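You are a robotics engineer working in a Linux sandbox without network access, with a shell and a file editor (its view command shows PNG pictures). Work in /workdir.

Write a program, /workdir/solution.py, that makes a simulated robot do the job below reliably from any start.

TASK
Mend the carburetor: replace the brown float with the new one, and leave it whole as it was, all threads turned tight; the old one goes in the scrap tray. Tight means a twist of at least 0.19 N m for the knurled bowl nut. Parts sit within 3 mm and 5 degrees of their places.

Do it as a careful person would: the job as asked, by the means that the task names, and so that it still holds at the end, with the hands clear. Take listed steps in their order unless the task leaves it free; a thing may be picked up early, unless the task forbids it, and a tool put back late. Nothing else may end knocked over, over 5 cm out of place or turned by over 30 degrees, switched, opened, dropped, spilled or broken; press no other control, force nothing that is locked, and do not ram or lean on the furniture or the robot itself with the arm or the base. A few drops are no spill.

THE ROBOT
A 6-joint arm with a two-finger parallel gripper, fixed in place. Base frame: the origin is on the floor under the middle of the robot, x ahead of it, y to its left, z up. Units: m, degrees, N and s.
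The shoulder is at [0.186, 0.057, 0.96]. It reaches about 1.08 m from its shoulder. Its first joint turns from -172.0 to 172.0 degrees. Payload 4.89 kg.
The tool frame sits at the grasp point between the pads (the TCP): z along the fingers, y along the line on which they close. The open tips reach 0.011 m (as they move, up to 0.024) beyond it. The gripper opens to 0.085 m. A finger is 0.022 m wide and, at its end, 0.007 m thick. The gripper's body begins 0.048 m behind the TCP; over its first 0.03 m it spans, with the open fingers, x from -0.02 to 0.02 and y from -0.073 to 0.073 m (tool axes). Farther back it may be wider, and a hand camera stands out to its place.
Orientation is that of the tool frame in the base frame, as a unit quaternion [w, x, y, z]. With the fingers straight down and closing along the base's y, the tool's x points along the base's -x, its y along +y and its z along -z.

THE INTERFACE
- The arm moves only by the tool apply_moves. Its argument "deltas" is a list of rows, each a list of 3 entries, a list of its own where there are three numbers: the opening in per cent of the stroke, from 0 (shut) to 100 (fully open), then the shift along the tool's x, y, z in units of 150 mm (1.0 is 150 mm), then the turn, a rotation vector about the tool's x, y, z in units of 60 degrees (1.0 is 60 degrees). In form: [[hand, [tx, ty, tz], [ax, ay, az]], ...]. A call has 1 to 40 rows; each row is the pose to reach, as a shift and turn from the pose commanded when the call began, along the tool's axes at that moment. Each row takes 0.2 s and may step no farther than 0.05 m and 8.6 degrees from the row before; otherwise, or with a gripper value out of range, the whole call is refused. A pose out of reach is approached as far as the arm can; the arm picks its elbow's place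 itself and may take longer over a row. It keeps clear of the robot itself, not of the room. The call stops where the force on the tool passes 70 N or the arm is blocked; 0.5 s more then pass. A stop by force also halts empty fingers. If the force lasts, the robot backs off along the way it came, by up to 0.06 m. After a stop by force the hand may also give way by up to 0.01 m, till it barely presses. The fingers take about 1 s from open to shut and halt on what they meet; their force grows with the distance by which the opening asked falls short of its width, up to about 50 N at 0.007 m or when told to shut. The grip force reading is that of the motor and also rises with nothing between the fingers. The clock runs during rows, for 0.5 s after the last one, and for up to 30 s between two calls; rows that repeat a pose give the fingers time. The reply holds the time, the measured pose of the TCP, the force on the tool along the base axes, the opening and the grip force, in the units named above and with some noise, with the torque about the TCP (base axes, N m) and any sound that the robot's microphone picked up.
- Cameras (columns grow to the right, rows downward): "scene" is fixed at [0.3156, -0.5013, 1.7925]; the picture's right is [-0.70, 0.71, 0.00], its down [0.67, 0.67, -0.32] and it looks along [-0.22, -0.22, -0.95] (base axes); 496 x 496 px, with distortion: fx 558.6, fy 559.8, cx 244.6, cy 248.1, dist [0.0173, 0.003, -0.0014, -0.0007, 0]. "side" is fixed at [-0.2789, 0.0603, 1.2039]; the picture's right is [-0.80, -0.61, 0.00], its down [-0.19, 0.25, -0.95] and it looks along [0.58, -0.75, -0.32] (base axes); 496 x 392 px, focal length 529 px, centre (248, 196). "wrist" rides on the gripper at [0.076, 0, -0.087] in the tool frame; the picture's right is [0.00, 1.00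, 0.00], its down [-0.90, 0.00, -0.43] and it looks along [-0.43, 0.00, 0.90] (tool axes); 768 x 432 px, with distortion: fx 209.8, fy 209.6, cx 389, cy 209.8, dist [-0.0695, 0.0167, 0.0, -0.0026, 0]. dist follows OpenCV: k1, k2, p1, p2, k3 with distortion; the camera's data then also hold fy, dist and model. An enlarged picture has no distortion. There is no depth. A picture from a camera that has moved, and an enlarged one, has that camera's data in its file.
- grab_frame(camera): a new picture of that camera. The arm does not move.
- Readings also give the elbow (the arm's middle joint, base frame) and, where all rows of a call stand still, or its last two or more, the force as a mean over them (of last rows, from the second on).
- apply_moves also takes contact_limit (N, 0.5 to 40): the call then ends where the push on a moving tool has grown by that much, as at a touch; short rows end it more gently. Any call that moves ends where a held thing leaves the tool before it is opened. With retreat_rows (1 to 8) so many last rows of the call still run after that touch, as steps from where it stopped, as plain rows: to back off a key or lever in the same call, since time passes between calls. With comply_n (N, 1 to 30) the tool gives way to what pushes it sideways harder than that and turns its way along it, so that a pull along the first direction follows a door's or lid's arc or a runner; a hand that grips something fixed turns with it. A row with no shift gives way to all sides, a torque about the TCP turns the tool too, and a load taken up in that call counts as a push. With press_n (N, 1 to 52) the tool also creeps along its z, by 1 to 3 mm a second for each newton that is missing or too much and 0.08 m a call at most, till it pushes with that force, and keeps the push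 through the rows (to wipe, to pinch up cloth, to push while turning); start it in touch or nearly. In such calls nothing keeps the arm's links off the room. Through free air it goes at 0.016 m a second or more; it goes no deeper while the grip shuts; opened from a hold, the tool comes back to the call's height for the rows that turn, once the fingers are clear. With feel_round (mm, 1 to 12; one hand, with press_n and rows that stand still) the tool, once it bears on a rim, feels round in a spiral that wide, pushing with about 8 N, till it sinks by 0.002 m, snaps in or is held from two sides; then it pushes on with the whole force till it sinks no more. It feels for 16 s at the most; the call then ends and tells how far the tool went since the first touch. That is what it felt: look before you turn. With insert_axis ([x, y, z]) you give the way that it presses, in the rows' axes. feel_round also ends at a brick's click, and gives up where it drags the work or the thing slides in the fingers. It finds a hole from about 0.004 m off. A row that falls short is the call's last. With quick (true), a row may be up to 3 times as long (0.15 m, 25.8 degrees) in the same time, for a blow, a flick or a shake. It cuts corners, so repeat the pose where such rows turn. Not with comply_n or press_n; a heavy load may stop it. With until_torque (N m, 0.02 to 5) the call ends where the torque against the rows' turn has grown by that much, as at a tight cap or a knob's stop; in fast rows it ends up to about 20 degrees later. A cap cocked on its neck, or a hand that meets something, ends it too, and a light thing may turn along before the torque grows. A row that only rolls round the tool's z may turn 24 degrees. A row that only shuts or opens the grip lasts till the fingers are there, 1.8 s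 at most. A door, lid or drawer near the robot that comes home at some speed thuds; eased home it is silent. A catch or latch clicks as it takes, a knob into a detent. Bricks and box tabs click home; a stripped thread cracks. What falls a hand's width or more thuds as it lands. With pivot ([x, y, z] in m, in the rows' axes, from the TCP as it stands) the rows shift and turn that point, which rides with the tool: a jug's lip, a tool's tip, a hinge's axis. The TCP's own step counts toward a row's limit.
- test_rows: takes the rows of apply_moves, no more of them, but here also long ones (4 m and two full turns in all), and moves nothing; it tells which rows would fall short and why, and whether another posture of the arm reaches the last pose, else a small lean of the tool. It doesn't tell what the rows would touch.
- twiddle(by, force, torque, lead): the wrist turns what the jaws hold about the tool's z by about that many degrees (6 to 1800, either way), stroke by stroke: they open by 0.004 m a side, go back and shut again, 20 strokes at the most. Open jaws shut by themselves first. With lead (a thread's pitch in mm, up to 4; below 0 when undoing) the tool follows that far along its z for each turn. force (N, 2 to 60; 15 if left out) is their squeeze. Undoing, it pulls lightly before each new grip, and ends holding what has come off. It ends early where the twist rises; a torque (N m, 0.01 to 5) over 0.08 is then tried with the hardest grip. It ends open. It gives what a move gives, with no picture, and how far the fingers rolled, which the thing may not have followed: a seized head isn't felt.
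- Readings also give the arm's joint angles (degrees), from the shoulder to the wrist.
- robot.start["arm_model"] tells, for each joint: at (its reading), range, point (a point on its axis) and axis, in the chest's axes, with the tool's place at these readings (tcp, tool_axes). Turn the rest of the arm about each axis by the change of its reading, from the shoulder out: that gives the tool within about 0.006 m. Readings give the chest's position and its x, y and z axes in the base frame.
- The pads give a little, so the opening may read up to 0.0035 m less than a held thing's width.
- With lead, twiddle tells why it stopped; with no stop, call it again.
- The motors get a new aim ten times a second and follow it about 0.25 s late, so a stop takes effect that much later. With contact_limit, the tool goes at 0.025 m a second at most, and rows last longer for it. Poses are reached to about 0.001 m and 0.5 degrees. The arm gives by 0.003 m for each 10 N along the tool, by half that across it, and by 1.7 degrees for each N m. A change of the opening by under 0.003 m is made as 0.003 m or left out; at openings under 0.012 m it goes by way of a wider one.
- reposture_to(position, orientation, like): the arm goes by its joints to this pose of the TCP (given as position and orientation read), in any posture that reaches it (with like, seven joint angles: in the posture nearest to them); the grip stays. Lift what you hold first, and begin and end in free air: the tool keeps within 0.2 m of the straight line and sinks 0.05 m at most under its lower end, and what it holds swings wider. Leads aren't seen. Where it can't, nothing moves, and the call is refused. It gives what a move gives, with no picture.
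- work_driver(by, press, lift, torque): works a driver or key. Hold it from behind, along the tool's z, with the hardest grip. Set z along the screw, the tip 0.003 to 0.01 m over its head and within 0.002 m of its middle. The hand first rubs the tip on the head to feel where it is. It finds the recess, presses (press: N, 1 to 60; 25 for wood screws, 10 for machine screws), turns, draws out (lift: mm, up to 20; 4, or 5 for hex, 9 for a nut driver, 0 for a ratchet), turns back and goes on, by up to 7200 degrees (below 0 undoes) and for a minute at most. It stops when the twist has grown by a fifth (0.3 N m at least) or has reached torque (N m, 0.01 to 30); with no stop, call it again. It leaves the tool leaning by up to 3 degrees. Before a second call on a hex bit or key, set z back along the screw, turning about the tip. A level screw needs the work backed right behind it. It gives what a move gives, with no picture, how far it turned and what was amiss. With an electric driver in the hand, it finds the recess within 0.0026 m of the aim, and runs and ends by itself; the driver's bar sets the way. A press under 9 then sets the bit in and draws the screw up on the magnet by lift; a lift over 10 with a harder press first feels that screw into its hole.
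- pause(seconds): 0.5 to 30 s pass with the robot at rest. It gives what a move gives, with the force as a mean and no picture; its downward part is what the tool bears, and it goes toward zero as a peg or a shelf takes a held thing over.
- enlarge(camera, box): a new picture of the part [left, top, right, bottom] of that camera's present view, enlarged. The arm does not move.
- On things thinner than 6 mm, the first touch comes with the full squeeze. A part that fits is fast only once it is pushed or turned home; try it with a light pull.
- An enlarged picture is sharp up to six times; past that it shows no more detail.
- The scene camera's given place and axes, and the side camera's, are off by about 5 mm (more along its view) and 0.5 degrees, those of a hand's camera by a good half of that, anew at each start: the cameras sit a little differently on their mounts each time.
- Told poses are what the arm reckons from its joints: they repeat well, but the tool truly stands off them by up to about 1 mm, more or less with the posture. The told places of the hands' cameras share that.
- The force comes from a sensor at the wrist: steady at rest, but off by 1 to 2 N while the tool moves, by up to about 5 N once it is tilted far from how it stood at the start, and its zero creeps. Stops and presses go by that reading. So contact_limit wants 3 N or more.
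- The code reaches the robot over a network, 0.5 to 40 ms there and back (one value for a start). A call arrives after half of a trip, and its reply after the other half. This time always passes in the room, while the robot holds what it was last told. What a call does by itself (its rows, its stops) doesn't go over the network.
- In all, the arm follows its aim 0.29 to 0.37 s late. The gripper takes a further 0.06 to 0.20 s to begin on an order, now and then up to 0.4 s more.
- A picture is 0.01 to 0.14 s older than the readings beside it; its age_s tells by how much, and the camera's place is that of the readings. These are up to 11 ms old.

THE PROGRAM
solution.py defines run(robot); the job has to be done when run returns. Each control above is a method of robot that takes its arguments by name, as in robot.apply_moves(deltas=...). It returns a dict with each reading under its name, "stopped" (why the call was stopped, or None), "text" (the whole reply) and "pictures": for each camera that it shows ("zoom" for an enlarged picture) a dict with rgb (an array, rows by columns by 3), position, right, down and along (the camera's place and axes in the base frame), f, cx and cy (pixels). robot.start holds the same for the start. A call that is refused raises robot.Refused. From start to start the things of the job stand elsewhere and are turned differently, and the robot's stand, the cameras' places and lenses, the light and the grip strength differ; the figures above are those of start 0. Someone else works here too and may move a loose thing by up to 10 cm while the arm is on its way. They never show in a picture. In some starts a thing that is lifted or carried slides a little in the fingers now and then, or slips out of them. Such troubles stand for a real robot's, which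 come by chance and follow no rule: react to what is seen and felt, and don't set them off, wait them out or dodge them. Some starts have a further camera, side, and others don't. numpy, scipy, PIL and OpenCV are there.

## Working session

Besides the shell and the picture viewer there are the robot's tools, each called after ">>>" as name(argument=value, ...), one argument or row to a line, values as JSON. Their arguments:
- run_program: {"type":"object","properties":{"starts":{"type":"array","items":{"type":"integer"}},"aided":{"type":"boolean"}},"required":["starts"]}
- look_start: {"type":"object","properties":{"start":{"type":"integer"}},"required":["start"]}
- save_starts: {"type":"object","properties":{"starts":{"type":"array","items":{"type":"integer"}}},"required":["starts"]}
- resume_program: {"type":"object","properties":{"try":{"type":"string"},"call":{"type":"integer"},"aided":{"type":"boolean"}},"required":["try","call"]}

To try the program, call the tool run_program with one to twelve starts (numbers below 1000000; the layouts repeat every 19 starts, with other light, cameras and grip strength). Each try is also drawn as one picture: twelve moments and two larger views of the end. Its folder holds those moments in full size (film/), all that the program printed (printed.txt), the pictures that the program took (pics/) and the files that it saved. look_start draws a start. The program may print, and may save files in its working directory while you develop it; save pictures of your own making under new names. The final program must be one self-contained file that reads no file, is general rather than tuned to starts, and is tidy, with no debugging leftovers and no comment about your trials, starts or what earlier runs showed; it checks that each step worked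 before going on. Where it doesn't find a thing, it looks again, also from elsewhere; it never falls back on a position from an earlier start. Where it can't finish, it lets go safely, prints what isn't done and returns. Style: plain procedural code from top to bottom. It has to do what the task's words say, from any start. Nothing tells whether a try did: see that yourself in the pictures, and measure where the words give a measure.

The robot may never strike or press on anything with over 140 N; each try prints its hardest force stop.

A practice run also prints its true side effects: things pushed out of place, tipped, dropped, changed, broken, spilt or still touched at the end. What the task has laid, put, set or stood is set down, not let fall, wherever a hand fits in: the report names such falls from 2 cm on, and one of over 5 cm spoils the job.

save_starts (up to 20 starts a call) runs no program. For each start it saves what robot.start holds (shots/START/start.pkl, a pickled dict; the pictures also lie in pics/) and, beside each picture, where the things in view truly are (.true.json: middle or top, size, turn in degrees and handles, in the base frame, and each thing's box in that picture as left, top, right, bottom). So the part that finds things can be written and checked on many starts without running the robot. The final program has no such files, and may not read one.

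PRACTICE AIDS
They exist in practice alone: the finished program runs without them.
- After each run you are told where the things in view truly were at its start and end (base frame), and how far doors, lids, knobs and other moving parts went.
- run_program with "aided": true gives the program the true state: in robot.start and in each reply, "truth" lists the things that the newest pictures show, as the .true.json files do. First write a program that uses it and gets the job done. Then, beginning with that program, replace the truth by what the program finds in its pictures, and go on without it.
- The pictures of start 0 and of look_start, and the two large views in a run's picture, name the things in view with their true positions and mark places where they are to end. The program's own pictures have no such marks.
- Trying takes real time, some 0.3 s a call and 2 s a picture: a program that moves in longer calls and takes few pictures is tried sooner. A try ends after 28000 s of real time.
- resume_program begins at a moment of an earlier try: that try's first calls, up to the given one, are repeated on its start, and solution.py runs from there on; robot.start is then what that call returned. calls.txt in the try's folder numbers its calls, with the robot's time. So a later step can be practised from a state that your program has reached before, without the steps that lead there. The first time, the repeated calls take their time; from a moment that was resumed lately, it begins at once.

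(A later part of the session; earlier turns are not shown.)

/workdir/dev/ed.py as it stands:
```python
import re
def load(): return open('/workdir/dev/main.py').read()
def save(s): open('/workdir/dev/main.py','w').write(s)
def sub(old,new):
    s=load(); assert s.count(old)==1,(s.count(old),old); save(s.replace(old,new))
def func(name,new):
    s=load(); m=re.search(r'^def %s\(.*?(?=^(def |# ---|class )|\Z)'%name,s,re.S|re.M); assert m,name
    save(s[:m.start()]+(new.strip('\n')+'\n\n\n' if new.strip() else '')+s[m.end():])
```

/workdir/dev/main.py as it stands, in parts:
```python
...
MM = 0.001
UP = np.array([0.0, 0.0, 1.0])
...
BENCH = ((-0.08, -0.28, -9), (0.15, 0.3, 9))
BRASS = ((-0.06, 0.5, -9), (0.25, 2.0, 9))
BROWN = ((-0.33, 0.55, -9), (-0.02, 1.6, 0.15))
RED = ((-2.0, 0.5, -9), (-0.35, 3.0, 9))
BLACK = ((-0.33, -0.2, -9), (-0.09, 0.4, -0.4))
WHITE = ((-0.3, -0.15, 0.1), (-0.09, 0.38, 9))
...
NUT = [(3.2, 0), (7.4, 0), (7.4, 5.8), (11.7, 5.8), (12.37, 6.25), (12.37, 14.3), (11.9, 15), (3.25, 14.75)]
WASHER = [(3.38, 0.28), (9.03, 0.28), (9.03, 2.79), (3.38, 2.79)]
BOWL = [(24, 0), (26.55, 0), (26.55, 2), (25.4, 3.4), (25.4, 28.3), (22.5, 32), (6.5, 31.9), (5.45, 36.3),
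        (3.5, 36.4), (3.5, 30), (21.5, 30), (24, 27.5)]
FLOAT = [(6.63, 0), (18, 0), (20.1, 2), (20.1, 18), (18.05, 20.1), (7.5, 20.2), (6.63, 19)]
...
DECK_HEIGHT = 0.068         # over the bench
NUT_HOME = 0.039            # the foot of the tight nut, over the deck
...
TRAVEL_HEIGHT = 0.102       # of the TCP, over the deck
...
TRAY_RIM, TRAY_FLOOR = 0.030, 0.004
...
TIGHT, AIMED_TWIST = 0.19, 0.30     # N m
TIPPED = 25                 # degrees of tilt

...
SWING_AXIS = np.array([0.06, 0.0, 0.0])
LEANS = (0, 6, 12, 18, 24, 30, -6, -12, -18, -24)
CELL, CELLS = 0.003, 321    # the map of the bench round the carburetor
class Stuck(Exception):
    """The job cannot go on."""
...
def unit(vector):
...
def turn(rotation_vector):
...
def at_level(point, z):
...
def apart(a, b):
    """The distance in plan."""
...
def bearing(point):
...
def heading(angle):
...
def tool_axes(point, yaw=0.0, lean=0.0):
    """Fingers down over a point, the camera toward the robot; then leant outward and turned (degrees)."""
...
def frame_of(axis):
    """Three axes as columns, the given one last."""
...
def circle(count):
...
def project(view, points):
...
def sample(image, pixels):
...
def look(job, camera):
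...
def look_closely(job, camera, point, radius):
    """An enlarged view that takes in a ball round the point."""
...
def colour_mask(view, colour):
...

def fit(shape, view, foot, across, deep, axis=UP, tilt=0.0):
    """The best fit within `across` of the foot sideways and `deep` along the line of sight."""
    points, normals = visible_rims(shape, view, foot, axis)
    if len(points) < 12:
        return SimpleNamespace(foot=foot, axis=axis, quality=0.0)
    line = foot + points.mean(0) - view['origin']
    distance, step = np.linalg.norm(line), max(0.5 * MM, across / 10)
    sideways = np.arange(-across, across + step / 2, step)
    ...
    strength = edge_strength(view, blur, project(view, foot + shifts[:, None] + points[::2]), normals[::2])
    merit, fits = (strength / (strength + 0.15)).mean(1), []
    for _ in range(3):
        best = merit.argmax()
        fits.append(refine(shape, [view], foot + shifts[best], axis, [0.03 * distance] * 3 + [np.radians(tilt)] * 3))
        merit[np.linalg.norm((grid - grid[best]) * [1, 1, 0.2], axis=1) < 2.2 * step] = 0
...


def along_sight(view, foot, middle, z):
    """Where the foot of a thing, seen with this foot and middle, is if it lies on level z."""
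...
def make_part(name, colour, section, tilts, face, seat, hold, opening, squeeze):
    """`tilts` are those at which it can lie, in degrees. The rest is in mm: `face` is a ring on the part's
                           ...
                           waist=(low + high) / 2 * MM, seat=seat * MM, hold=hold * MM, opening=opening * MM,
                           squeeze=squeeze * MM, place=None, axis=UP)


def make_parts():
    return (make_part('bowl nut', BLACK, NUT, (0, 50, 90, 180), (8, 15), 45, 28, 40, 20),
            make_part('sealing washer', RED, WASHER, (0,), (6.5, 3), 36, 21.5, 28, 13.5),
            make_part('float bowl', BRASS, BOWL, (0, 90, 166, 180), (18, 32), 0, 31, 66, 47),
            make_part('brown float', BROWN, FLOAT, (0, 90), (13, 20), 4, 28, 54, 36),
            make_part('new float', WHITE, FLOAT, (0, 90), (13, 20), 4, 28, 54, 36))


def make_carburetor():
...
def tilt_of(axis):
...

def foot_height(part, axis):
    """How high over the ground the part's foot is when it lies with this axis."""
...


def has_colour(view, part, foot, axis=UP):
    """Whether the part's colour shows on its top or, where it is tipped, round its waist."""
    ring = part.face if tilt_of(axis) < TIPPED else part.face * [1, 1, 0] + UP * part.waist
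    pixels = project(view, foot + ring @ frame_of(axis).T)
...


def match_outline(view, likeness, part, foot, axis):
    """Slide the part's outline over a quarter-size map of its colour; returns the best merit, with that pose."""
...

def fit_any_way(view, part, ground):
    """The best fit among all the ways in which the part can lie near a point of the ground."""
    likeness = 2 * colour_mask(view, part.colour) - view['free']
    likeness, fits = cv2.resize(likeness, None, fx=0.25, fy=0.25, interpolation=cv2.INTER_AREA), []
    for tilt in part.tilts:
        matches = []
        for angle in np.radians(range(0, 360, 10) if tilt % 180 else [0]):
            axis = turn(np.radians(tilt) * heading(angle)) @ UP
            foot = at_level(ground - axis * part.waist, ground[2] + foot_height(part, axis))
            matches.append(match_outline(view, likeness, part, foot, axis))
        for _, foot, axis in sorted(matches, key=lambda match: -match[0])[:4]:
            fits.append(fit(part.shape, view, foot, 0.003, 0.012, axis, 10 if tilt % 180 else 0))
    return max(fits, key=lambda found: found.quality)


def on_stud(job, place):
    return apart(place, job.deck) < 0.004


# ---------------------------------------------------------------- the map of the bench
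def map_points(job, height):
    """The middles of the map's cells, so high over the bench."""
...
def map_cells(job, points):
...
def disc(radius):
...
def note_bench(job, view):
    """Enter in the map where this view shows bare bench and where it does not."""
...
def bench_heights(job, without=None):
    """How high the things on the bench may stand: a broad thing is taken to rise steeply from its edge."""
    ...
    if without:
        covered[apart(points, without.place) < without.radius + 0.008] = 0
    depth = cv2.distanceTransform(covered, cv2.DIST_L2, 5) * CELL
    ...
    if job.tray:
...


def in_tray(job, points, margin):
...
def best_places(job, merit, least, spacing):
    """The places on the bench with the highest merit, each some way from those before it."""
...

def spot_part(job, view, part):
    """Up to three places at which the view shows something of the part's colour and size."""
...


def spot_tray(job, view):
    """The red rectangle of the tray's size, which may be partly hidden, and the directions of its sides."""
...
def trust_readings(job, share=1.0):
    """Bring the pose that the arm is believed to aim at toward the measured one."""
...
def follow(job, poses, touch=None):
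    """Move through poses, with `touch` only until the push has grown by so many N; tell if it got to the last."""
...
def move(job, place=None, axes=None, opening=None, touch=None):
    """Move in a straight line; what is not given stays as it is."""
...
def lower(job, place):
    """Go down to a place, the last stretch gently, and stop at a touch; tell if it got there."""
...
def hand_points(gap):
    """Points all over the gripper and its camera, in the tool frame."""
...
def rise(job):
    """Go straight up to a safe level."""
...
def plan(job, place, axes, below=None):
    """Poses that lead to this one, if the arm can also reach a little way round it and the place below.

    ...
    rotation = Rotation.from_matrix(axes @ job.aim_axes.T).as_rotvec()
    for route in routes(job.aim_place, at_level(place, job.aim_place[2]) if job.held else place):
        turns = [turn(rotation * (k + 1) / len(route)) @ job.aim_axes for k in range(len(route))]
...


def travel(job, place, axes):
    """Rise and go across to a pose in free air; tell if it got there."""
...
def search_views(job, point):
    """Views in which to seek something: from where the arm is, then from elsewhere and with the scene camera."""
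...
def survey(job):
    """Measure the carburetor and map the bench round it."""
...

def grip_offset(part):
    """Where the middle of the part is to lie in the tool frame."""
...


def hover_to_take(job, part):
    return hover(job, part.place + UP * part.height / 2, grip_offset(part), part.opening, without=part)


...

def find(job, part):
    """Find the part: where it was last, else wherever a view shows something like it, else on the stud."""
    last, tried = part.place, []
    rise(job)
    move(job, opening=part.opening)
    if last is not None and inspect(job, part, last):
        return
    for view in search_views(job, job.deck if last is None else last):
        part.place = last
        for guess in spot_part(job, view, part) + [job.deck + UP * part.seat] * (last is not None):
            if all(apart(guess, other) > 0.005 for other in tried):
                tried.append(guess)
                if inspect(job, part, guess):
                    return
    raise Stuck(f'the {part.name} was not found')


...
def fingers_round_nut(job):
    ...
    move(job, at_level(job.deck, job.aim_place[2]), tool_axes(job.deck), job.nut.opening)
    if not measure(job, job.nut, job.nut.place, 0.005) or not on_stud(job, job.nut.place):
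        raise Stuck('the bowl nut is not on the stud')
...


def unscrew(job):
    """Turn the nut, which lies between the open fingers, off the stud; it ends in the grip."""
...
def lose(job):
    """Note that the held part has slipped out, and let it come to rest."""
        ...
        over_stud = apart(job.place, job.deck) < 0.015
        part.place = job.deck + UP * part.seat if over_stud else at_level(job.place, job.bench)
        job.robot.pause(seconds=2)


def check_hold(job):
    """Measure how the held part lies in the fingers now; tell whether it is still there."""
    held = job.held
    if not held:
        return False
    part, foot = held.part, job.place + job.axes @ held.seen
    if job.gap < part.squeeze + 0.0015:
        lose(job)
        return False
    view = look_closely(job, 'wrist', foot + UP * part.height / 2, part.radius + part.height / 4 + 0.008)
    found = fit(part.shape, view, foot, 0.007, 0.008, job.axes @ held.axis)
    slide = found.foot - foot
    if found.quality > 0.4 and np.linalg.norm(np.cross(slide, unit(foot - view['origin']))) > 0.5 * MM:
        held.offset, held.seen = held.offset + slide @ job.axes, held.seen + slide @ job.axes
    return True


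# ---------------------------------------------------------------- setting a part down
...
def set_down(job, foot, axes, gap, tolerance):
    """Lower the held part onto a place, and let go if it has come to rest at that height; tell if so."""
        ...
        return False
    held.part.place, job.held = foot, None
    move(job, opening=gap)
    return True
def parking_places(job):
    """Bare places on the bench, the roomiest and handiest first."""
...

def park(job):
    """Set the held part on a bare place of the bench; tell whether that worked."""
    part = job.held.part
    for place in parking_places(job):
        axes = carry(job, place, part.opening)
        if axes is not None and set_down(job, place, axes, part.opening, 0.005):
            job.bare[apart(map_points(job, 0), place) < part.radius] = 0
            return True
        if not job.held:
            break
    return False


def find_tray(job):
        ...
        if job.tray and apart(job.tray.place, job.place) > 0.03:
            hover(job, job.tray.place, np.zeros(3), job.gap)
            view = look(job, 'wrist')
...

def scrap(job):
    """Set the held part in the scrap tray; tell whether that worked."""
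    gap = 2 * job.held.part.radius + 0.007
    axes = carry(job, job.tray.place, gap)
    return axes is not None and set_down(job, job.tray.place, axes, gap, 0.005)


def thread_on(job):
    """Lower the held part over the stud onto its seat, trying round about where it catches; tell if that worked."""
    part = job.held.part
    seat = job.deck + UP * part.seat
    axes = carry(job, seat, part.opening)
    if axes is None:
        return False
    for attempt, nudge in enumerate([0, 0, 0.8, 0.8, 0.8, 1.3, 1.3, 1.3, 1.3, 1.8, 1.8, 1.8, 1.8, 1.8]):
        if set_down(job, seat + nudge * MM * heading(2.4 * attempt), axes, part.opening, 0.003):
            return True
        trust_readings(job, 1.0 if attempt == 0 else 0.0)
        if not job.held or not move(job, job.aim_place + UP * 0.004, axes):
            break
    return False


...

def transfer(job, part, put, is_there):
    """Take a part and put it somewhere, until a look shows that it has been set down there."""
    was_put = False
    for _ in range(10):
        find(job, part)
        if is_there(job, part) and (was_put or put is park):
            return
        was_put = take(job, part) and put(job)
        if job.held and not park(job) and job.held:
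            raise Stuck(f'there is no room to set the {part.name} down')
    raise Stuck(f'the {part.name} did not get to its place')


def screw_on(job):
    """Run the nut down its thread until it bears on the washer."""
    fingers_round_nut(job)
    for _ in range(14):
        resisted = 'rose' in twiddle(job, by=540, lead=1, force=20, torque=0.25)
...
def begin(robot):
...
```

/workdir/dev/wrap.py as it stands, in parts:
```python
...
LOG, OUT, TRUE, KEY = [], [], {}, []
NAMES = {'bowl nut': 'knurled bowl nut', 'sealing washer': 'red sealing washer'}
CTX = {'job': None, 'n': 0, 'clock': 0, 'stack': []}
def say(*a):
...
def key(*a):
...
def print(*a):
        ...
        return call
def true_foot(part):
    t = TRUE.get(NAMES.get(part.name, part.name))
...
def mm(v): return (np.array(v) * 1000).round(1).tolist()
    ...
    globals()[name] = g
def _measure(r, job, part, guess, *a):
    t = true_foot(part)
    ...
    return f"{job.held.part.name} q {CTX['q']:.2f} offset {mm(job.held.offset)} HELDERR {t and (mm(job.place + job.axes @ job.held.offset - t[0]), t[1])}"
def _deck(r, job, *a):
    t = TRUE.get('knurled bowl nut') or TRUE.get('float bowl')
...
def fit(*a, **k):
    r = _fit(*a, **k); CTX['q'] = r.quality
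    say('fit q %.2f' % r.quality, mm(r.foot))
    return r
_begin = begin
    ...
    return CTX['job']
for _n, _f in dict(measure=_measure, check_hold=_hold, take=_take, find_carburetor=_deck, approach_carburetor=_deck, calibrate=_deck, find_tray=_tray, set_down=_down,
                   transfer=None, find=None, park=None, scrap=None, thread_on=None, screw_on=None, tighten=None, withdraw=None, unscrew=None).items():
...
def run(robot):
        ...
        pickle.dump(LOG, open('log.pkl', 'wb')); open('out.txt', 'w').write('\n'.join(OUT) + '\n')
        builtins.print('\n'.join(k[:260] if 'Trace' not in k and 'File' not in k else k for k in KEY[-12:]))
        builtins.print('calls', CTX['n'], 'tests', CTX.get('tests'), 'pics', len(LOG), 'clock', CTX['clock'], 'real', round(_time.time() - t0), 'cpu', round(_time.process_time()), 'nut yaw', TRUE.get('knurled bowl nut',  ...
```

```bash
cd /workdir && grep -h "held tilt" runs/01[4-7]*/out.txt | awk '{print $6,$7,$8}' | sort | uniq -c; python - <<'E'
import sys; sys.path.insert(0,'dev')
from ed import *
sub("TIPPED = 25                 # degrees of tilt","TIPPED = 7                  # degrees of tilt")
func('make_parts','''
def make_parts():
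    return (make_part('bowl nut', BLACK, NUT, (0, 20, 50, 90, 180), (8, 15), 45, 28, 40, 20),
            make_part('sealing washer', RED, WASHER, (0, 25), (6.5, 3), 36, 21.5, 28, 13.5),
            make_part('float bowl', BRASS, BOWL, (0, 15, 35, 90, 166, 180), (18, 32), 0, 31, 66, 47),
            make_part('brown float', BROWN, FLOAT, (0, 15, 35, 60, 90), (13, 20), 4, 28, 54, 36),
            make_part('new float', WHITE, FLOAT, (0, 15, 35, 60, 90), (13, 20), 4, 28, 54, 36))
''')
func('foot_height','''
def foot_height(part, tilt):
    """How high over the ground the part's foot is when it lies at this tilt."""
    return max(-(part.hull @ turn([0, np.radians(tilt), 0])[2]).min(), 0.0)


def ground_under(part):
    """The point of the ground under the part's middle."""
    return at_level(part.place + part.axis * part.height / 2, part.place[2] - foot_height(part, tilt_of(part.axis)))
''')
sub("ring = part.face if tilt_of(axis) < TIPPED else","ring = part.face if tilt_of(axis) < 45 else")
func('fit_any_way','''
def fit_any_way(view, part, ground):
    """The best fit among all the ways in which the part can lie near a point of the ground.

    Lying flat is favoured, and most so upside down, where more of the rims are faint.
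    """
    likeness = 2 * colour_mask(view, part.colour) - view['free']
    likeness = cv2.resize(likeness, None, fx=0.25, fy=0.25, interpolation=cv2.INTER_AREA)
    fits = [fit(part.shape, view, ground, 0.008, 0.012)]
    for tilt in part.tilts:
        matches = []
        for angle in np.radians(range(0, 360, 10) if tilt % 180 else [0]):
            axis = turn(np.radians(tilt) * heading(angle)) @ UP
            foot = at_level(ground - axis * part.waist, ground[2] + foot_height(part, tilt))
            matches.append(match_outline(view, likeness, part, foot, axis))
        for _, foot, axis in sorted(matches, key=lambda match: -match[0])[:4]:
            fits.append(fit(part.shape, view, foot, 0.003, 0.012, axis))
    return max(fits, key=lambda found: found.quality + {0: 0.1, 180: 0.2}.get(tilt_of(found.axis), 0))
''')
sub('''def fit(shape, view, foot, across, deep, axis=UP, tilt=0.0):
    """The best fit within `across` of the foot sideways and `deep` along the line of sight."""
''','''def fit(shape, view, foot, across, deep, axis=UP):
    """The best fit within `across` of the foot sideways and `deep` along the line of sight.

    An axis that is not plumb is fitted as well.
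    """
''')
sub('''    merit, fits = (strength / (strength + 0.15)).mean(1), []
''','''    merit, fits = (strength / (strength + 0.15)).mean(1), []
    leeway = np.repeat([0.03 * distance, 0.17 * (abs(axis[2]) < 0.999)], 3)
''')
sub("foot + shifts[best], axis, [0.03 * distance] * 3 + [np.radians(tilt)] * 3))","foot + shifts[best], axis, leeway))")
sub("covered[apart(points, without.place) < without.radius + 0.008] = 0",
    "reach = without.radius + 0.008 if tilt_of(without.axis) < TIPPED else without.radius + without.height / 2\n        covered[apart(points, ground_under(without)) < reach] = 0")
func('spot_part','''
def spot_part(job, view, part, near=None):
    """Up to three places at which the view shows something of the part's colour and size."""
    points = map_points(job, 0.7 * part.height)
    tinted, bench = (sample(colour_mask(view, colour), project(view, points)) for colour in (part.colour, BENCH))
    radius = np.hypot(*np.mgrid[-16:17, -16:17]) * CELL
    inside, around = (np.float32(ring / ring.sum())
                      for ring in (radius < part.radius, abs(radius - part.radius - 0.012) < 0.004))
    likeness = cv2.filter2D(tinted, -1, inside - around)
    merit = likeness + 0.5 * cv2.filter2D(bench, -1, around)
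    if near is not None:
        merit = merit - apart(points, near)
    merit[(likeness < 0.3) | (bench_heights(job) > DECK_HEIGHT + 0.02)] = 0
    return list(itertools.islice(best_places(job, merit, 0.3, 0.025), 3))
''')
func('routes','''
def routes(start, end, steps):
    """Ways across, in at least so many short steps: straight, or swinging round before or after reaching out."""
    swing = (bearing(end) - bearing(start) + np.pi) % (2 * np.pi) - np.pi
    angles = bearing(start) + np.linspace(0, swing, 2 + int(abs(swing) / 0.2))
    arcs = [[at_level(SWING_AXIS + apart(point, SWING_AXIS) * heading(angle), point[2]) for angle in angles]
            for point in (start, end)]
    for corners in ([start, end], arcs[0] + [end], [start] + arcs[1]):
        lengths = np.cumsum([0, *np.linalg.norm(np.diff(corners, axis=0), axis=1)])
        stops = np.linspace(0, lengths[-1], int(np.clip(lengths[-1] / 0.02, steps, 24)) + 2)[1:]
        yield np.transpose([np.interp(stops, lengths, values) for values in np.transpose(corners)])
''')
sub("    for route in routes(job.aim_place, at_level(place, job.aim_place[2]) if job.held else place):",
    "    end = at_level(place, job.aim_place[2]) if job.held else place\n    for route in routes(job.aim_place, end, np.linalg.norm(rotation) / 0.14):")
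func('clash','''
def clash(job, heights, pose, gap):
    """How deep the hand and the arm's wrist would reach into the things on the bench; nearness counts a little."""
    left = heading(bearing(pose.place) + np.pi / 2)
    wrist = pose.place - 0.242 * pose.axes[:, 2]
    inner_wrist = wrist + 0.1 * unit(np.cross(left, pose.axes[:, 2]))
    joints = np.vstack([middle + 0.05 * circle(8) - 0.06 * UP for middle in (wrist, inner_wrist, inner_wrist - 0.127 * left)])
    hand = pose.place + hand_points(gap) @ pose.axes.T
    total = 0.0
    for points, grown, weight in ((hand, heights[0], 1.0), (hand, heights[1], 0.2), (joints, heights[2], 0.5)):
        depths = sample(grown, map_cells(job, points)) - np.maximum(points[:, 2] - job.bench, 0)
        total += weight * max(depths.max(), 0)
    return total


def hand_poses(point, offset, leans=LEANS, best_yaw=0):
    """Poses that put a point at `offset` in the tool frame, each with a cost for the hand's turn and lean."""
    for yaw, lean in itertools.product(range(-90, 91, 15), leans):
        axes = tool_axes(point, yaw, lean)
        yield SimpleNamespace(place=point - axes @ offset, axes=axes, upward=UP @ axes, point=point,
                              cost=(0.02 * abs(abs(yaw) - best_yaw) + 0.5 * abs(lean)) * MM)
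''')
func('hover','''
def hover(job, poses, gap, without=None):
    """Go over the best of the poses by its cost and the room that it leaves; returns it, or None where that failed."""
    if not rise(job):
        return None
    heights = bench_heights(job, without)
    heights = [cv2.dilate(heights, disc(margin)) for margin in (0.003, 0.012)] + [np.minimum(heights, 0.19)]
    refused = []
    for pose in sorted(poses, key=lambda pose: pose.cost + (not on_stud(job, pose.point)) * clash(job, heights, pose, gap)):
        wrist = pose.place - 0.242 * pose.axes[:, 2]
        if all(np.linalg.norm(wrist - other) > 0.012 for other in refused):
            way = plan(job, at_level(pose.place, job.deck[2] + TRAVEL_HEIGHT), pose.axes, below=pose.place)
            if way:
                return pose if follow(job, way) else None
            refused.append(wrist)
    return None
''')
func('measure','''
def accept(job, part, view, found):
    """Note how the part lies, if the fit proves to be it; the stud or the ground settles its distance."""
    if found.quality < 0.45 or not has_colour(view, part, found.foot, found.axis):
        return False
    part.place, part.axis = found.foot, UP if tilt_of(found.axis) < TIPPED else found.axis
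    middle, ground = found.foot + part.axis * 0.75 * part.height, ground_under(part)
    if on_stud(job, ground) and abs(part.axis[2]) == 1:
        line = middle - view['origin']
        slide = (job.deck - found.foot)[:2] @ line[:2] / (line[:2] @ line[:2])
        part.place = at_level(job.deck, found.foot[2] + slide * line[2])
    elif ground[2] < job.bench + 0.008:
        floor = job.bench + (TRAY_FLOOR if job.tray and in_tray(job, ground, 0) else 0)
        part.place = along_sight(view, found.foot, middle, found.foot[2] + floor - ground[2])
    return True


def look_at_part(job, part, foot, axis, margin):
    return look_closely(job, 'wrist', foot + axis * part.height / 2, part.radius + part.height / 4 + margin)


def measure(job, part, across):
    """Measure the part anew near its place; returns the fit, or None where it is not there."""
    view = look_at_part(job, part, part.place, part.axis, across + 0.002)
    found = fit(part.shape, view, part.place, across, 0.012, part.axis)
    return found if accept(job, part, view, found) else None
''')
func('grip_offset','''
def upright_grips(part):
    return hand_poses(part.place + UP * part.height / 2, np.array([0, 0, part.hold - part.height / 2]))
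''')
func('hover_to_take','''
def turning_grips(part):
    """Grips on a tipped part by which it can be swung onto its foot or, if upside down, onto its side.

    The hand leans toward the part's top when it takes it and the other way when it sets it down, with
    the fingers just clear of the ground both times; `upward` is what then points up, in the tool frame.
    Grips that do not swing the part serve to take it where there is more room.
    """
    tilt, waist = tilt_of(part.axis), part.place + part.axis * part.waist
    due = tilt if tilt < 120 else tilt - 90
    ways = np.radians(range(0, 360, 15)) if tilt == 180 else [np.arctan2(part.axis[1], part.axis[0])]
    swings = [(share * swing, swing) for share in (0.4, 0.5, 0.6) for swing in (due, min(due, 80))] + [(0, 0), (20, 0)]
    hull, hand = part.place + part.hull @ frame_of(part.axis).T, hand_points(2 * part.radius)
    for way, side, (lean, swing) in itertools.product(ways, (1, -1), swings):
        yaw = (np.degrees(way - bearing(waist)) + 90 * side + 270) % 360 - 180
        axes = tool_axes(waist, yaw, side * lean)
        upward = UP * np.cos(np.radians(swing)) + heading(way) * np.sin(np.radians(swing))
        place = waist - 0.012 * axes[:, 2]
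        for up in (UP, upward):
            place = place + up * max((hull @ up).min() + MM - ((place + hand @ axes.T) @ up).min(), 0)
        shallow = max((waist - place) @ axes[:, 2] - 0.018, 0)
        if abs(yaw) < 150:
            yield SimpleNamespace(place=place, axes=axes, upward=upward @ axes, point=waist,
                                  cost=shallow + (0.02 * abs(yaw) + 0.1 * (due - swing) + 8 * (swing == 0)) * MM)
''')
func('inspect','''
def inspect(job, part, ground):
    """Go over a point of the ground and tell whether the part lies there."""
    part.place, part.axis = ground, UP
    if not hover(job, upright_grips(part), part.opening, without=part):
        return False
    note_bench(job, look(job, 'wrist'))
    view = look_at_part(job, part, ground, UP, 0.012)
    return accept(job, part, view, fit_any_way(view, part, ground))
''')
func('find','''
def find(job, part):
    """Find the part: where it was last, else wherever a view shows something like it, else on the stud."""
    last, tried = None if part.place is None else ground_under(part), []
    rise(job)
    move(job, opening=part.opening)
    if last is not None and inspect(job, part, last):
        return
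    for view in search_views(job, job.deck if last is None else last):
        for guess in spot_part(job, view, part, last) + [job.deck + UP * part.seat] * (last is not None):
            if all(apart(guess, other) > 0.005 for other in tried):
                tried.append(guess)
                if inspect(job, part, guess):
                    return
    raise Stuck(f'the {part.name} was not found')
''')
sub("if not measure(job, job.nut, job.nut.place, 0.005) or","if not measure(job, job.nut, 0.005) or")
func('take','''
def grip(job, part, pose):
    """Lower the hand round the part, which it is over, and shut it; tell whether the part is held."""
    seen, upright = part.place, tilt_of(part.axis) < TIPPED
    tips_on_ground = upright and part.height < 0.006 and not on_stud(job, seen)
    lower(job, pose.place - UP * 0.004 * tips_on_ground)
    if job.place[2] > pose.place[2] + 0.006 or not measure(job, part, 0.005) or apart(part.place, seen) > 0.003:
        return False
    screwed = upright and part is job.nut and on_stud(job, seen)
    if screwed:
        unscrew(job)
    move(job, opening=part.squeeze)
    found = part.squeeze + 0.0015 < job.gap < 2 * part.radius + 0.003 and measure(job, part, 0.006)
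    if not found:
        move(job, opening=part.opening)
        return False
    job.held = SimpleNamespace(part=part, offset=(part.place - job.place) @ job.axes, axis=part.axis @ job.axes,
                               seen=(found.foot - job.place) @ job.axes, upward=UP @ job.axes if upright else pose.upward)
    return not screwed or rise(job) and move(job, axes=tool_axes(job.deck))


def take(job, part):
    """Grip the part where it has just been measured, shunning grips that have failed; tell whether it is held."""
    poses = list(upright_grips(part) if tilt_of(part.axis) < TIPPED else turning_grips(part))
    for pose, failed in itertools.product(poses, part.failed_grips):
        pose.cost += 0.006 * (np.linalg.norm(pose.axes - failed.axes) < 0.5 and apart(pose.point, failed.point) < 0.01)
    pose = hover(job, poses, part.opening, without=part)
    if pose and not grip(job, part, pose):
        part.failed_grips.append(pose)
    return bool(job.held)
''')
sub("squeeze=squeeze * MM, place=None, axis=UP)","squeeze=squeeze * MM, place=None, axis=UP, failed_grips=[])")
sub("""        part.place = job.deck + UP * part.seat if over_stud else at_level(job.place, job.bench)
""","""        part.place, part.axis = job.deck + UP * part.seat if over_stud else at_level(job.place, job.bench), UP
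""")
func('check_hold','''
def check_hold(job):
    """Measure how the held part lies in the fingers now; tell whether it is still there."""
    held = job.held
    if not held:
        return False
    part, foot, axis = held.part, job.place + job.axes @ held.seen, job.axes @ held.axis
    if job.gap < part.squeeze + 0.0015:
        lose(job)
        return False
    found = fit(part.shape, look_at_part(job, part, foot, axis, 0.008), foot, 0.007, 0.008, axis)
    slide = (found.foot - foot) @ job.axes
    sight = unit(held.seen - job.lenses['wrist']['origin'])
    if found.quality > 0.4 and np.linalg.norm(np.cross(slide, sight)) > 0.5 * MM:
        held.offset, held.seen = held.offset + slide, held.seen + slide
    return True
''')
func('carry','''
def carry(job, places, gap):
    """Bring the held part over one of these places, the earlier the better, the way up that it is to lie.

    Returns the hand's pose, with the point at which the part's foot is to be, or None where that failed.
    """
    held, poses = job.held, []
    if not held:
        return None
    lean, tilt = np.degrees([np.arctan2(-held.upward[0], -held.upward[2]), np.arccos(min(held.axis @ held.upward, 1))])
    sideways = tilt > 45 or abs(lean) > 33
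    for rank, place in enumerate(places):
        for pose in hand_poses(place + UP * foot_height(held.part, tilt), held.offset, [lean], 90 * sideways):
            pose.cost += 0.002 * rank
            poses.append(pose)
    pose = hover(job, poses, gap)
    return pose if check_hold(job) else None
''')
sub("    held.part.place, job.held = foot, None\n","    held.part.place, held.part.axis, job.held = foot, axes @ held.axis, None\n")
func('park','''
def park(job):
    """Set the held part on a bare place of the bench; tell whether that worked."""
    part = job.held.part
    for _ in range(6):
        pose = carry(job, parking_places(job), part.opening)
        if pose:
            done = set_down(job, pose.point, pose.axes, part.opening, 0.005)
            job.bare[apart(map_points(job, 0), pose.point) < part.radius] = 0
            if done:
                return True
    return False
''')
sub("hover(job, job.tray.place, np.zeros(3), job.gap)","hover(job, hand_poses(job.tray.place, np.zeros(3)), job.gap)")
func('scrap','''
def scrap(job):
    """Set the held part in the scrap tray; tell whether that worked."""
    gap = 2 * job.held.part.radius + 0.007
    pose = carry(job, [job.tray.place], gap)
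    return bool(pose) and set_down(job, pose.point, pose.axes, gap, 0.005)
''')
func('thread_on','''
def thread_on(job):
    """Lower the held part over the stud onto its seat, trying round about where it catches; tell if that worked."""
    part = job.held.part
    pose = carry(job, [job.deck + UP * part.seat], part.opening)
    if not pose:
        return False
    for attempt, nudge in enumerate([0, 0, 0.8, 0.8, 0.8, 1.3, 1.3, 1.3, 1.3, 1.8, 1.8, 1.8, 1.8, 1.8]):
        if set_down(job, pose.point + nudge * MM * heading(2.4 * attempt), pose.axes, part.opening, 0.003):
            return True
        trust_readings(job, 1.0 if attempt == 0 else 0.0)
        if not job.held or not move(job, job.aim_place + UP * 0.004, pose.axes):
            break
    return False
''')
func('transfer','''
def transfer(job, part, put, is_there):
    """Take a part and put it somewhere, until a look shows that it has been set down there.

    A part that lies tipped, or that could not be put there, is first set down on the bench.
    """
    was_put = False
    for _ in range(16):
        find(job, part)
        upright = tilt_of(part.axis) < TIPPED
        if upright and is_there(job, part) and (was_put or put is park):
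            return
        was_put = take(job, part) and upright and put(job)
        if job.held and not park(job) and job.held:
            raise Stuck(f'there is no room to set the {part.name} down')
    raise Stuck(f'the {part.name} did not get to its place')
''')
E
python - <<'E'
import sys; sys.path.insert(0,'/workdir/dev')
from main import *
np.set_printoptions(precision=4,suppress=True)
nut,washer,bowl,old,new=make_parts()
for part,tilt in ((nut,180),(nut,90),(nut,50),(bowl,180),(bowl,90),(old,90),(washer,25)):
    part.axis=turn([np.radians(tilt),0,0])@UP; part.place=np.array([0.7,0,0.74+foot_height(part,tilt)])
    g=sorted(turning_grips(part),key=lambda g:g.cost); seen=set()
    print(part.name,tilt,len(g),part.waist)
    for p in g:
        lean=np.degrees(np.arctan2(-(UP@p.axes)[0],-(UP@p.axes)[2])); l2=np.degrees(np.arctan2(-p.upward[0],-p.upward[2]))
        k=(round(lean),round(l2))
        if k in seen: continue
        seen.add(k)
        if len(seen)<6 or k==(0,0): print('   ',k,'cost %.1f'%(p.cost*1000),'waist in tool',((p.point-p.place)@p.axes*1000).round(1))
E
```

```text
      1 bowl nut 171
      1 bowl nut 174
      3 bowl nut 175
      2 bowl nut 176
      1 bowl nut 177
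bowl nut 180 304 0.010275000000000001
    (-48, 32) cost 6.0 waist in tool [-8.5 -0.  23. ]
    (48, -32) cost 6.0 waist in tool [ 8.5 -0.  23. ]
    (-54, 36) cost 6.0 waist in tool [-7.2 -0.  24. ]
    (-40, 40) cost 7.3 waist in tool [-6.7 -0.  24.3]
    (40, -40) cost 7.3 waist in tool [ 6.7 -0.  24.3]
    (0, 0) cost 19.8 waist in tool [ 0.   0.  20.8]
bowl nut 90 16 0.010275000000000001
    (36, -54) cost 4.6 waist in tool [-2.7  0.  20.8]
    (-48, 32) cost 5.0 waist in tool [-1.3 -0.  20.2]
    (-54, 36) cost 5.0 waist in tool [ 0.2 -0.  21.3]
    (-32, 48) cost 5.0 waist in tool [ 1.3 -0.  20.3]
    (48, -32) cost 5.0 waist in tool [ 1.3  0.  20.2]
    (0, 0) cost 18.8 waist in tool [ 0.   0.  13.1]
bowl nut 50 16 0.010275000000000001
    (-30, 20) cost 3.2 waist in tool [-1.6 -0.  19.4]
    (30, -20) cost 3.2 waist in tool [ 1.6  0.  19.4]
    (-25, 25) cost 3.6 waist in tool [-0.5 -0.  19.9]
    (25, -25) cost 3.7 waist in tool [ 0.5  0.  19.9]
    (-20, 30) cost 3.8 waist in tool [ 0.7 -0.  20. ]
    (0, 0) cost 14.8 waist in tool [ 0.   0.  13.2]
float bowl 180 304 0.01585
    (-36, 54) cost 0.0 waist in tool [ 1.  -0.  12.7]
    (-45, 45) cost 0.0 waist in tool [-0.  0. 12.]
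    (-54, 36) cost 0.0 waist in tool [ 0. -0. 12.]
    (36, -54) cost 0.0 waist in tool [ 0. -0. 12.]
    (45, -45) cost 0.0 waist in tool [ 0. -0. 12.]
    (0, 0) cost 17.0 waist in tool [ 0.  0. 12.]
float bowl 90 16 0.01585
    (-45, 45) cost 1.8 waist in tool [ 0.  0. 12.]
    (-54, 36) cost 1.8 waist in tool [ 0.  0. 12.]
    (36, -54) cost 1.8 waist in tool [ 0. -0. 12.]
    (45, -45) cost 1.8 waist in tool [-0. -0. 12.]
    (54, -36) cost 1.8 waist in tool [ 1.  -0.  12.7]
    (0, 0) cost 18.8 waist in tool [ 0.  0. 12.]
brown float 90 16 0.01
    (-45, 45) cost 1.8 waist in tool [ 5. -0. 17.]
    (-54, 36) cost 1.8 waist in tool [ 4.  -0.  17.6]
    (36, -54) cost 1.8 waist in tool [-5.6  0.  16.1]
    (45, -45) cost 1.8 waist in tool [-5.  0. 17.]
    (-32, 48) cost 2.8 waist in tool [ 3.1 -0.  14.8]
    (0, 0) cost 18.8 waist in tool [ 0.  0. 12.]
sealing washer 25 16 0.0015350000000000001
    (-15, 10) cost 10.5 waist in tool [-2.2  0.  26.7]
    (15, -10) cost 10.5 waist in tool [ 2.2  0.  26.7]
    (-12, 12) cost 10.9 waist in tool [-1.3  0.  27.1]
    (12, -12) cost 10.9 waist in tool [ 1.3  0.  27.1]
    (-10, 15) cost 11.2 waist in tool [-0.4  0.  27.4]
    (0, 0) cost 14.8 waist in tool [ 0.   0.  20.5]
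```

```bash
cd /workdir && python - <<'E'
import sys; sys.path.insert(0,'dev')
from ed import *
sub("""        shallow = max((waist - place) @ axes[:, 2] - 0.018, 0)
        if abs(yaw) < 150:
            yield SimpleNamespace(place=place, axes=axes, upward=upward @ axes, point=waist,
                                  cost=shallow + (0.02 * abs(yaw) + 0.1 * (due - swing) + 8 * (swing == 0)) * MM)
""","""        shallow = max((waist - place) @ axes[:, 2] - 0.018, 0)
        camera_dip = max((lean if side > 0 else swing - lean) - 38, 0)
        awkward = 0.02 * abs(yaw) + 0.3 * camera_dip + 0.1 * (due - swing) + 8 * (due - swing > 30)
        if abs(yaw) < 150:
            yield SimpleNamespace(place=place, axes=axes, upward=upward @ axes, point=waist, cost=shallow + awkward * MM)
""")
s=open('dev/wrap.py').read()
a=s.index('def true_foot'); b=s.index('def mm(')
s=s[:a]+'''def true_mid(part):
    t = TRUE.get(NAMES.get(part.name, part.name))
    return t and (np.array(t['centre']), t['tilt'], t['n'])
'''+s[b:]
a=s.index('def _measure'); b=s.index('def _deck')
s=s[:a]+'''def _accept(r, job, part, view, found):
    t = true_mid(part); fresh = t and t[2] == CTX['n']
    s = f"q {found.quality:.2f} tilt {tilt_of(found.axis):.0f} head {np.degrees(np.arctan2(found.axis[1], found.axis[0])):.0f} true {t and (mm(t[0]), t[1], fresh)}"
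    mid = found.foot + found.axis * part.height / 2
    if not r:
        if fresh and apart(t[0], mid) < 0.015: key('MISSED', part.name, '/'.join(CTX['stack'][-1:]), s)
        return s + f' at {mm(mid)}'
    mid = part.place + part.axis * part.height / 2
    tt = t and (t[1] if part.name in ('bowl nut', 'float bowl') else min(t[1], 180 - t[1]))
    if not fresh or np.linalg.norm(mid - t[0]) > 0.003 or abs(tt - tilt_of(part.axis)) > 7: key('measure off', part.name, t and mm(mid - t[0]), s)
    return s + f" place {mm(part.place)} free-place {mm(found.foot - part.place)} ERR {t and mm(mid - t[0])}"
def _hold(r, job):
    if not job.held: return ''
    h = job.held; t = true_mid(h.part); axis = job.axes @ h.axis
    tt = t and (t[1] if h.part.name in ('bowl nut', 'float bowl') else min(t[1], 180 - t[1]))
    if t and abs(tt - tilt_of(axis)) > 3: key('held tilt', h.part.name, t[1], 'believed %.0f' % tilt_of(axis))
    return f"{h.part.name} q {CTX['q']:.2f} offset {mm(h.offset)} HELDERR {t and (mm(job.place + job.axes @ h.offset + axis * h.part.height / 2 - t[0]), t[1])}"
def _hover(r, job, *a):
    if not r: key('no hover'); return ''
    lean = lambda v: round(np.degrees(np.arctan2(-v[0], -v[2])))
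    y = r.axes[:, 1]
    return f"lean {lean(UP @ r.axes)} then {lean(r.upward)} yaw {(np.degrees(np.arctan2(y[1], y[0]) - bearing(r.point)) + 90) % 360 - 180:.0f} cost {r.cost * 1000:.1f} point {mm(r.point)}"
'''+s[b:]
s=s.replace("measure=_measure,","accept=_accept, hover=_hover, measure=None, inspect=None,").replace("    say('fit q %.2f' % r.quality, mm(r.foot))\n","    if 'inspect' not in ''.join(CTX['stack'][-1:]): say('fit q %.2f' % r.quality, mm(r.foot))\n")
open('dev/wrap.py','w').write(s)
E
cat > dev/h2.py <<'E'


# ================================================================ practice harness: tip parts and recover them
def tip(job, part, rng):
    find(job, part)
    pose = hover(job, hand_poses(part.place + UP * (part.height / 2 + 0.003), np.array([0, 0, part.hold - part.height / 2]), [30]), part.opening, without=part)
    if not pose: return
    lower(job, pose.place)
    move(job, opening=part.squeeze)
    move(job, job.aim_place + UP * 0.04)
    spot = next(parking_places(job))
    travel(job, at_level(spot, job.deck[2] + TRAVEL_HEIGHT), tool_axes(spot, rng.choice([-80, 80, -50, 50]), rng.uniform(-62, -40)))
    lower(job, at_level(spot, job.bench + 0.02 + part.radius + rng.uniform(0.0, 0.025)))
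    move(job, opening=part.opening)
    job.robot.pause(seconds=3)
    part.place, part.axis = at_level(spot, job.bench), UP
    rise(job)
    move(job, axes=tool_axes(spot))
    look(job, 'scene'); look(job, 'wrist')
    t = TRUE[NAMES.get(part.name, part.name)]
    key('dropped', part.name, t['centre'], t['tilt'])
def _run(robot):
    job = begin(robot)
    nut, washer, bowl, old_float, new_float = make_parts()
    job.nut = nut
    rng = np.random.default_rng(int(abs(job.place[0]) * 1e4))
    first = survey(job)
    job.tray = spot_tray(job, first)
    new_float.place = next(iter(spot_part(job, first, new_float)), None)
    for part in (nut, washer, bowl, old_float):
        part.place = job.deck + UP * (NUT_HOME if part is nut else part.seat)
    for part in (nut, washer, bowl):
        transfer(job, part, park, is_parked)
    for part in (nut, bowl, new_float, nut):
        tip(job, part, rng)
        n = CTX['n']
        try:
            transfer(job, part, park, is_parked)
        except Stuck as e:
            key('STUCK', e)
        t = TRUE[NAMES.get(part.name, part.name)]
        key('after', CTX['n'] - n, 'calls', part.name, t['centre'], t['tilt'])
E
sed -i 's/KEY\[-12:\]/KEY[-16:]/' dev/wrap.py; cat dev/main.py dev/wrap.py dev/h2.py > solution.py; python -m pyflakes dev/main.py 2>/dev/null | head; python -c "import solution"
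```

```text
(no output)
```

>>> run_program(
  starts=[3,8,9,6],
  aided=true,
)

```text
start 3: the program ran to its end; ended at 664 s after 307 calls; force stops 0; side effects: none; picture: runs/019_start3/film.png
truly, at the start (base frame, m): new float middle [0.883, -0.028, 0.75], turned -57.0 degrees; float bowl middle [0.775, -0.07, 0.826], turned -90.0 degrees; knurled bowl nut middle [0.775, -0.07, 0.854], turned -90.0 degrees; scrap tray top [0.775, 0.19, 0.744], turned -90.0 degrees; carburetor parts board middle [0.765, -0.265, 0.752], turned -90.0 degrees
truly, at the end (base frame, m): 
133: dropped bowl nut [0.644, -0.164, 0.753] 90
143: MISSED bowl nut measure bowl nut q 0.93 tilt 91 head 70 true ([644.0, -164.0, 753.0], 90, True)
143: not taken bowl nut 0.04
169: after 36 calls bowl nut [0.655, -0.07, 0.747] 0
191: dropped float bowl [0.681, 0.065, 0.758] 0
201: after 10 calls float bowl [0.681, 0.065, 0.758] 0
223: dropped new float [0.634, -0.14, 0.76] 90
254: MISSED new float measure new float q 0.93 tilt 90 head 88 true ([604.0, -6.0, 760.0], 90, True)
254: not taken new float 0.0536
280: measure off new float [-0.1, 0.5, 0.6] q 0.78 tilt 0 head 0 true ([652.0, -150.0, 750.0], 180, False)
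280: after 57 calls new float [0.652, -0.15, 0.75] 180
285: measure off bowl nut [0.3, 0.7, 1.0] q 0.82 tilt 0 head 0 true ([655.0, -70.0, 747.0], 0, False)
302: dropped bowl nut [0.655, -0.07, 0.747] 0
307: measure off bowl nut [-61.6, 24.0, 1.0] q 0.80 tilt 0 head 0 true ([655.0, -70.0, 747.0], 0, False)
307: after 5 calls bowl nut [0.655, -0.07, 0.747] 0
calls 307 tests 45 pics 85 clock 663.9 real 575 cpu 73 nut yaw 23.0

start 8: the program ran to its end; ended at 680 s after 302 calls; force stops 0; side effects: none; picture: runs/019_start8/film.png
truly, at the start (base frame, m): new float middle [0.754, -0.194, 0.75], turned 155.0 degrees; float bowl middle [0.875, -0.22, 0.826], turned -90.0 degrees; knurled bowl nut middle [0.875, -0.22, 0.854], turned -90.0 degrees; scrap tray top [0.916, -0.079, 0.744], turned -99.0 degrees; tall flange nut middle [0.831, 0.161, 0.754], turned -90.0 degrees; tall flange nut middle [0.831, 0.217, 0.754], turned -90.0 degrees
truly, at the end (base frame, m): new float middle [0.722, -0.245, 0.75], turned 1.0 degrees; float bowl middle [0.786, -0.275, 0.758], turned -80.0 degrees; red sealing washer middle [0.791, -0.113, 0.741], turned -84.0 degrees; knurled bowl nut middle [0.807, -0.039, 0.747], turned -78.0 degrees; brown float middle [0.875, -0.22, 0.822], turned -90.0 degrees; scrap tray top [0.916, -0.079, 0.744], turned -99.0 degrees; scrap tray middle [0.916, -0.079, 0.755], turned -99.0 degrees; tall flange nut middle [0.831, 0.161, 0.754], turned -90.0 degrees; bearing cup middle [0.897, 0.161, 0.761], turned -90.0 degrees; tall flange nut middle [0.831, 0.217, 0.754], turned -90.0 degrees; bearing cup middle [0.897, 0.217, 0.761], turned -90.0 degrees; joint parts board middle [0.865, 0.245, 0.747], turned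 -90.0 degrees; tall flange nut middle [0.831, 0.273, 0.754], turned -90.0 degrees; bearing cup middle [0.897, 0.273, 0.761], turned -90.0 degrees; tall flange nut middle [0.831, 0.329, 0.754], turned -90.0 degrees; bearing cup middle [0.897, 0.329, 0.761], turned -90.0 degrees
133: dropped bowl nut [0.698, -0.242, 0.753] 90
143: MISSED bowl nut measure bowl nut q 0.92 tilt 90 head -102 true ([698.0, -242.0, 753.0], 90, True)
143: not taken bowl nut 0.0403
169: after 36 calls bowl nut [0.716, -0.116, 0.747] 0
190: dropped float bowl [0.786, -0.275, 0.758] 0
195: after 5 calls float bowl [0.786, -0.275, 0.758] 0
217: dropped new float [0.722, -0.245, 0.75] 180
222: after 5 calls new float [0.722, -0.245, 0.75] 180
244: dropped bowl nut [0.765, -0.193, 0.753] 90
275: MISSED bowl nut measure bowl nut q 0.91 tilt 90 head -101 true ([716.0, -140.0, 753.0], 90, True)
275: not taken bowl nut 0.0403
302: after 58 calls bowl nut [0.807, -0.039, 0.747] 0
calls 302 tests 43 pics 81 clock 679.8 real 620 cpu 71 nut yaw -78.0

start 9: the program ran to its end; ended at 819 s after 371 calls; force stops 0; side effects: none; picture: runs/019_start9/film.png
truly, at the start (base frame, m): new float middle [0.791, 0.064, 0.75], turned -23.0 degrees; float bowl middle [0.825, -0.07, 0.826], turned -90.0 degrees; knurled bowl nut middle [0.825, -0.07, 0.854], turned -90.0 degrees; scrap tray top [0.825, 0.19, 0.744], turned -90.0 degrees; blue-topped workpiece middle [0.39, -0.325, 0.75], turned 180.0 degrees
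truly, at the end (base frame, m): new float middle [0.805, 0.052, 0.75], turned -40.0 degrees; float bowl middle [0.663, -0.138, 0.758], turned -40.0 degrees; red sealing washer middle [0.723, 0.005, 0.741], turned -82.0 degrees; knurled bowl nut middle [0.666, -0.044, 0.747], turned 16.0 degrees; brown float middle [0.825, -0.07, 0.822], turned -90.0 degrees; scrap tray top [0.825, 0.19, 0.744], turned -90.0 degrees; carburetor parts board middle [0.815, -0.265, 0.752], turned -90.0 degrees; scrap tray middle [0.825, 0.19, 0.755], turned -90.0 degrees; tall flange nut middle [0.781, 0.311, 0.754], turned -90.0 degrees; blue-topped workpiece middle [0.39, -0.325, 0.75], turned 180.0 degrees; bearing cup middle [0.847, 0.311, 0.761], turned -90.0 degrees
134: dropped bowl nut [0.655, -0.017, 0.747] 180
164: MISSED bowl nut measure bowl nut q 0.95 tilt 90 head -83 true ([705.0, 72.0, 753.0], 90, True)
164: not taken bowl nut 0.0405
190: after 56 calls bowl nut [0.678, -0.057, 0.747] 0
212: dropped float bowl [0.708, 0.113, 0.758] 180
277: after 65 calls float bowl [0.663, -0.138, 0.758] 0
299: dropped new float [0.711, 0.058, 0.76] 90
324: after 25 calls new float [0.805, 0.052, 0.75] 0
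346: dropped bowl nut [0.72, 0.094, 0.753] 90
371: after 25 calls bowl nut [0.666, -0.044, 0.747] 0
calls 371 tests 53 pics 98 clock 818.8 real 709 cpu 89 nut yaw 16.0

start 6: the program ran to its end; ended at 724 s after 390 calls; force stops 0; side effects: none; picture: runs/019_start6/film.png
truly, at the start (base frame, m): new float middle [0.09, -0.857, 0.75], turned 98.0 degrees; float bowl middle [-0.02, -0.825, 0.826], turned -180.0 degrees; knurled bowl nut middle [-0.02, -0.825, 0.854], turned -180.0 degrees; scrap tray top [0.24, -0.825, 0.744], turned 180.0 degrees
truly, at the end (base frame, m): new float middle [0.039, -0.649, 0.75], turned 13.0 degrees; float bowl middle [-0.026, -0.708, 0.758], turned -56.0 degrees; red sealing washer middle [0.054, -0.723, 0.741], turned -171.0 degrees; knurled bowl nut middle [0.099, -0.801, 0.747], turned -29.0 degrees; brown float middle [-0.02, -0.825, 0.822], turned 180.0 degrees; scrap tray top [0.24, -0.825, 0.744], turned 180.0 degrees; scrap tray middle [0.24, -0.825, 0.755], turned 180.0 degrees; bearing cup middle [0.361, -0.847, 0.761], turned -180.0 degrees; tall flange nut middle [0.361, -0.781, 0.754], turned -180.0 degrees; bearing cup middle [0.417, -0.847, 0.761], turned -180.0 degrees; tall flange nut middle [0.417, -0.781, 0.754], turned -180.0 degrees; carburetor parts board middle [-0.215, -0.815, 0.752], turned -180.0 degrees; joint parts board middle [0.445, -0.815, 0.747], turned -180.0 degrees; carburetor leaflet middle [0.026, -1.168, 0.873], turned 173.0 degrees; bearing cup middle [0.473, -0.847, 0.761], turned -180.0 degrees; tall flange nut middle [0.473, -0.781, 0.754], turned -180.0 degrees
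138: dropped bowl nut [-0.125, -0.694, 0.747] 0
149: after 11 calls bowl nut [-0.125, -0.694, 0.747] 0
171: dropped float bowl [-0.053, -0.726, 0.758] 180
203: MISSED float bowl inspect float bowl q 0.31 tilt 90 head -178 true ([98.0, -778.0, 766.0], 90, True)
213: MISSED float bowl measure float bowl q 0.34 tilt 92 head 3 true ([98.0, -778.0, 766.0], 90, True)
213: not taken float bowl 0.066
224: MISSED float bowl measure float bowl q 0.36 tilt 90 head 4 true ([98.0, -778.0, 766.0], 90, True)
224: not taken float bowl 0.066
250: after 79 calls float bowl [-0.026, -0.708, 0.758] 0
273: dropped new float [0.123, -0.783, 0.76] 90
283: MISSED new float measure new float q 0.72 tilt 90 head 3 true ([123.0, -783.0, 760.0], 90, True)
283: not taken new float 0.0541
309: after 36 calls new float [0.039, -0.649, 0.75] 0
385: dropped bowl nut [0.099, -0.801, 0.747] 0
390: after 5 calls bowl nut [0.099, -0.801, 0.747] 0
calls 390 tests 118 pics 87 clock 723.6 real 681 cpu 95 nut yaw -29.0
```

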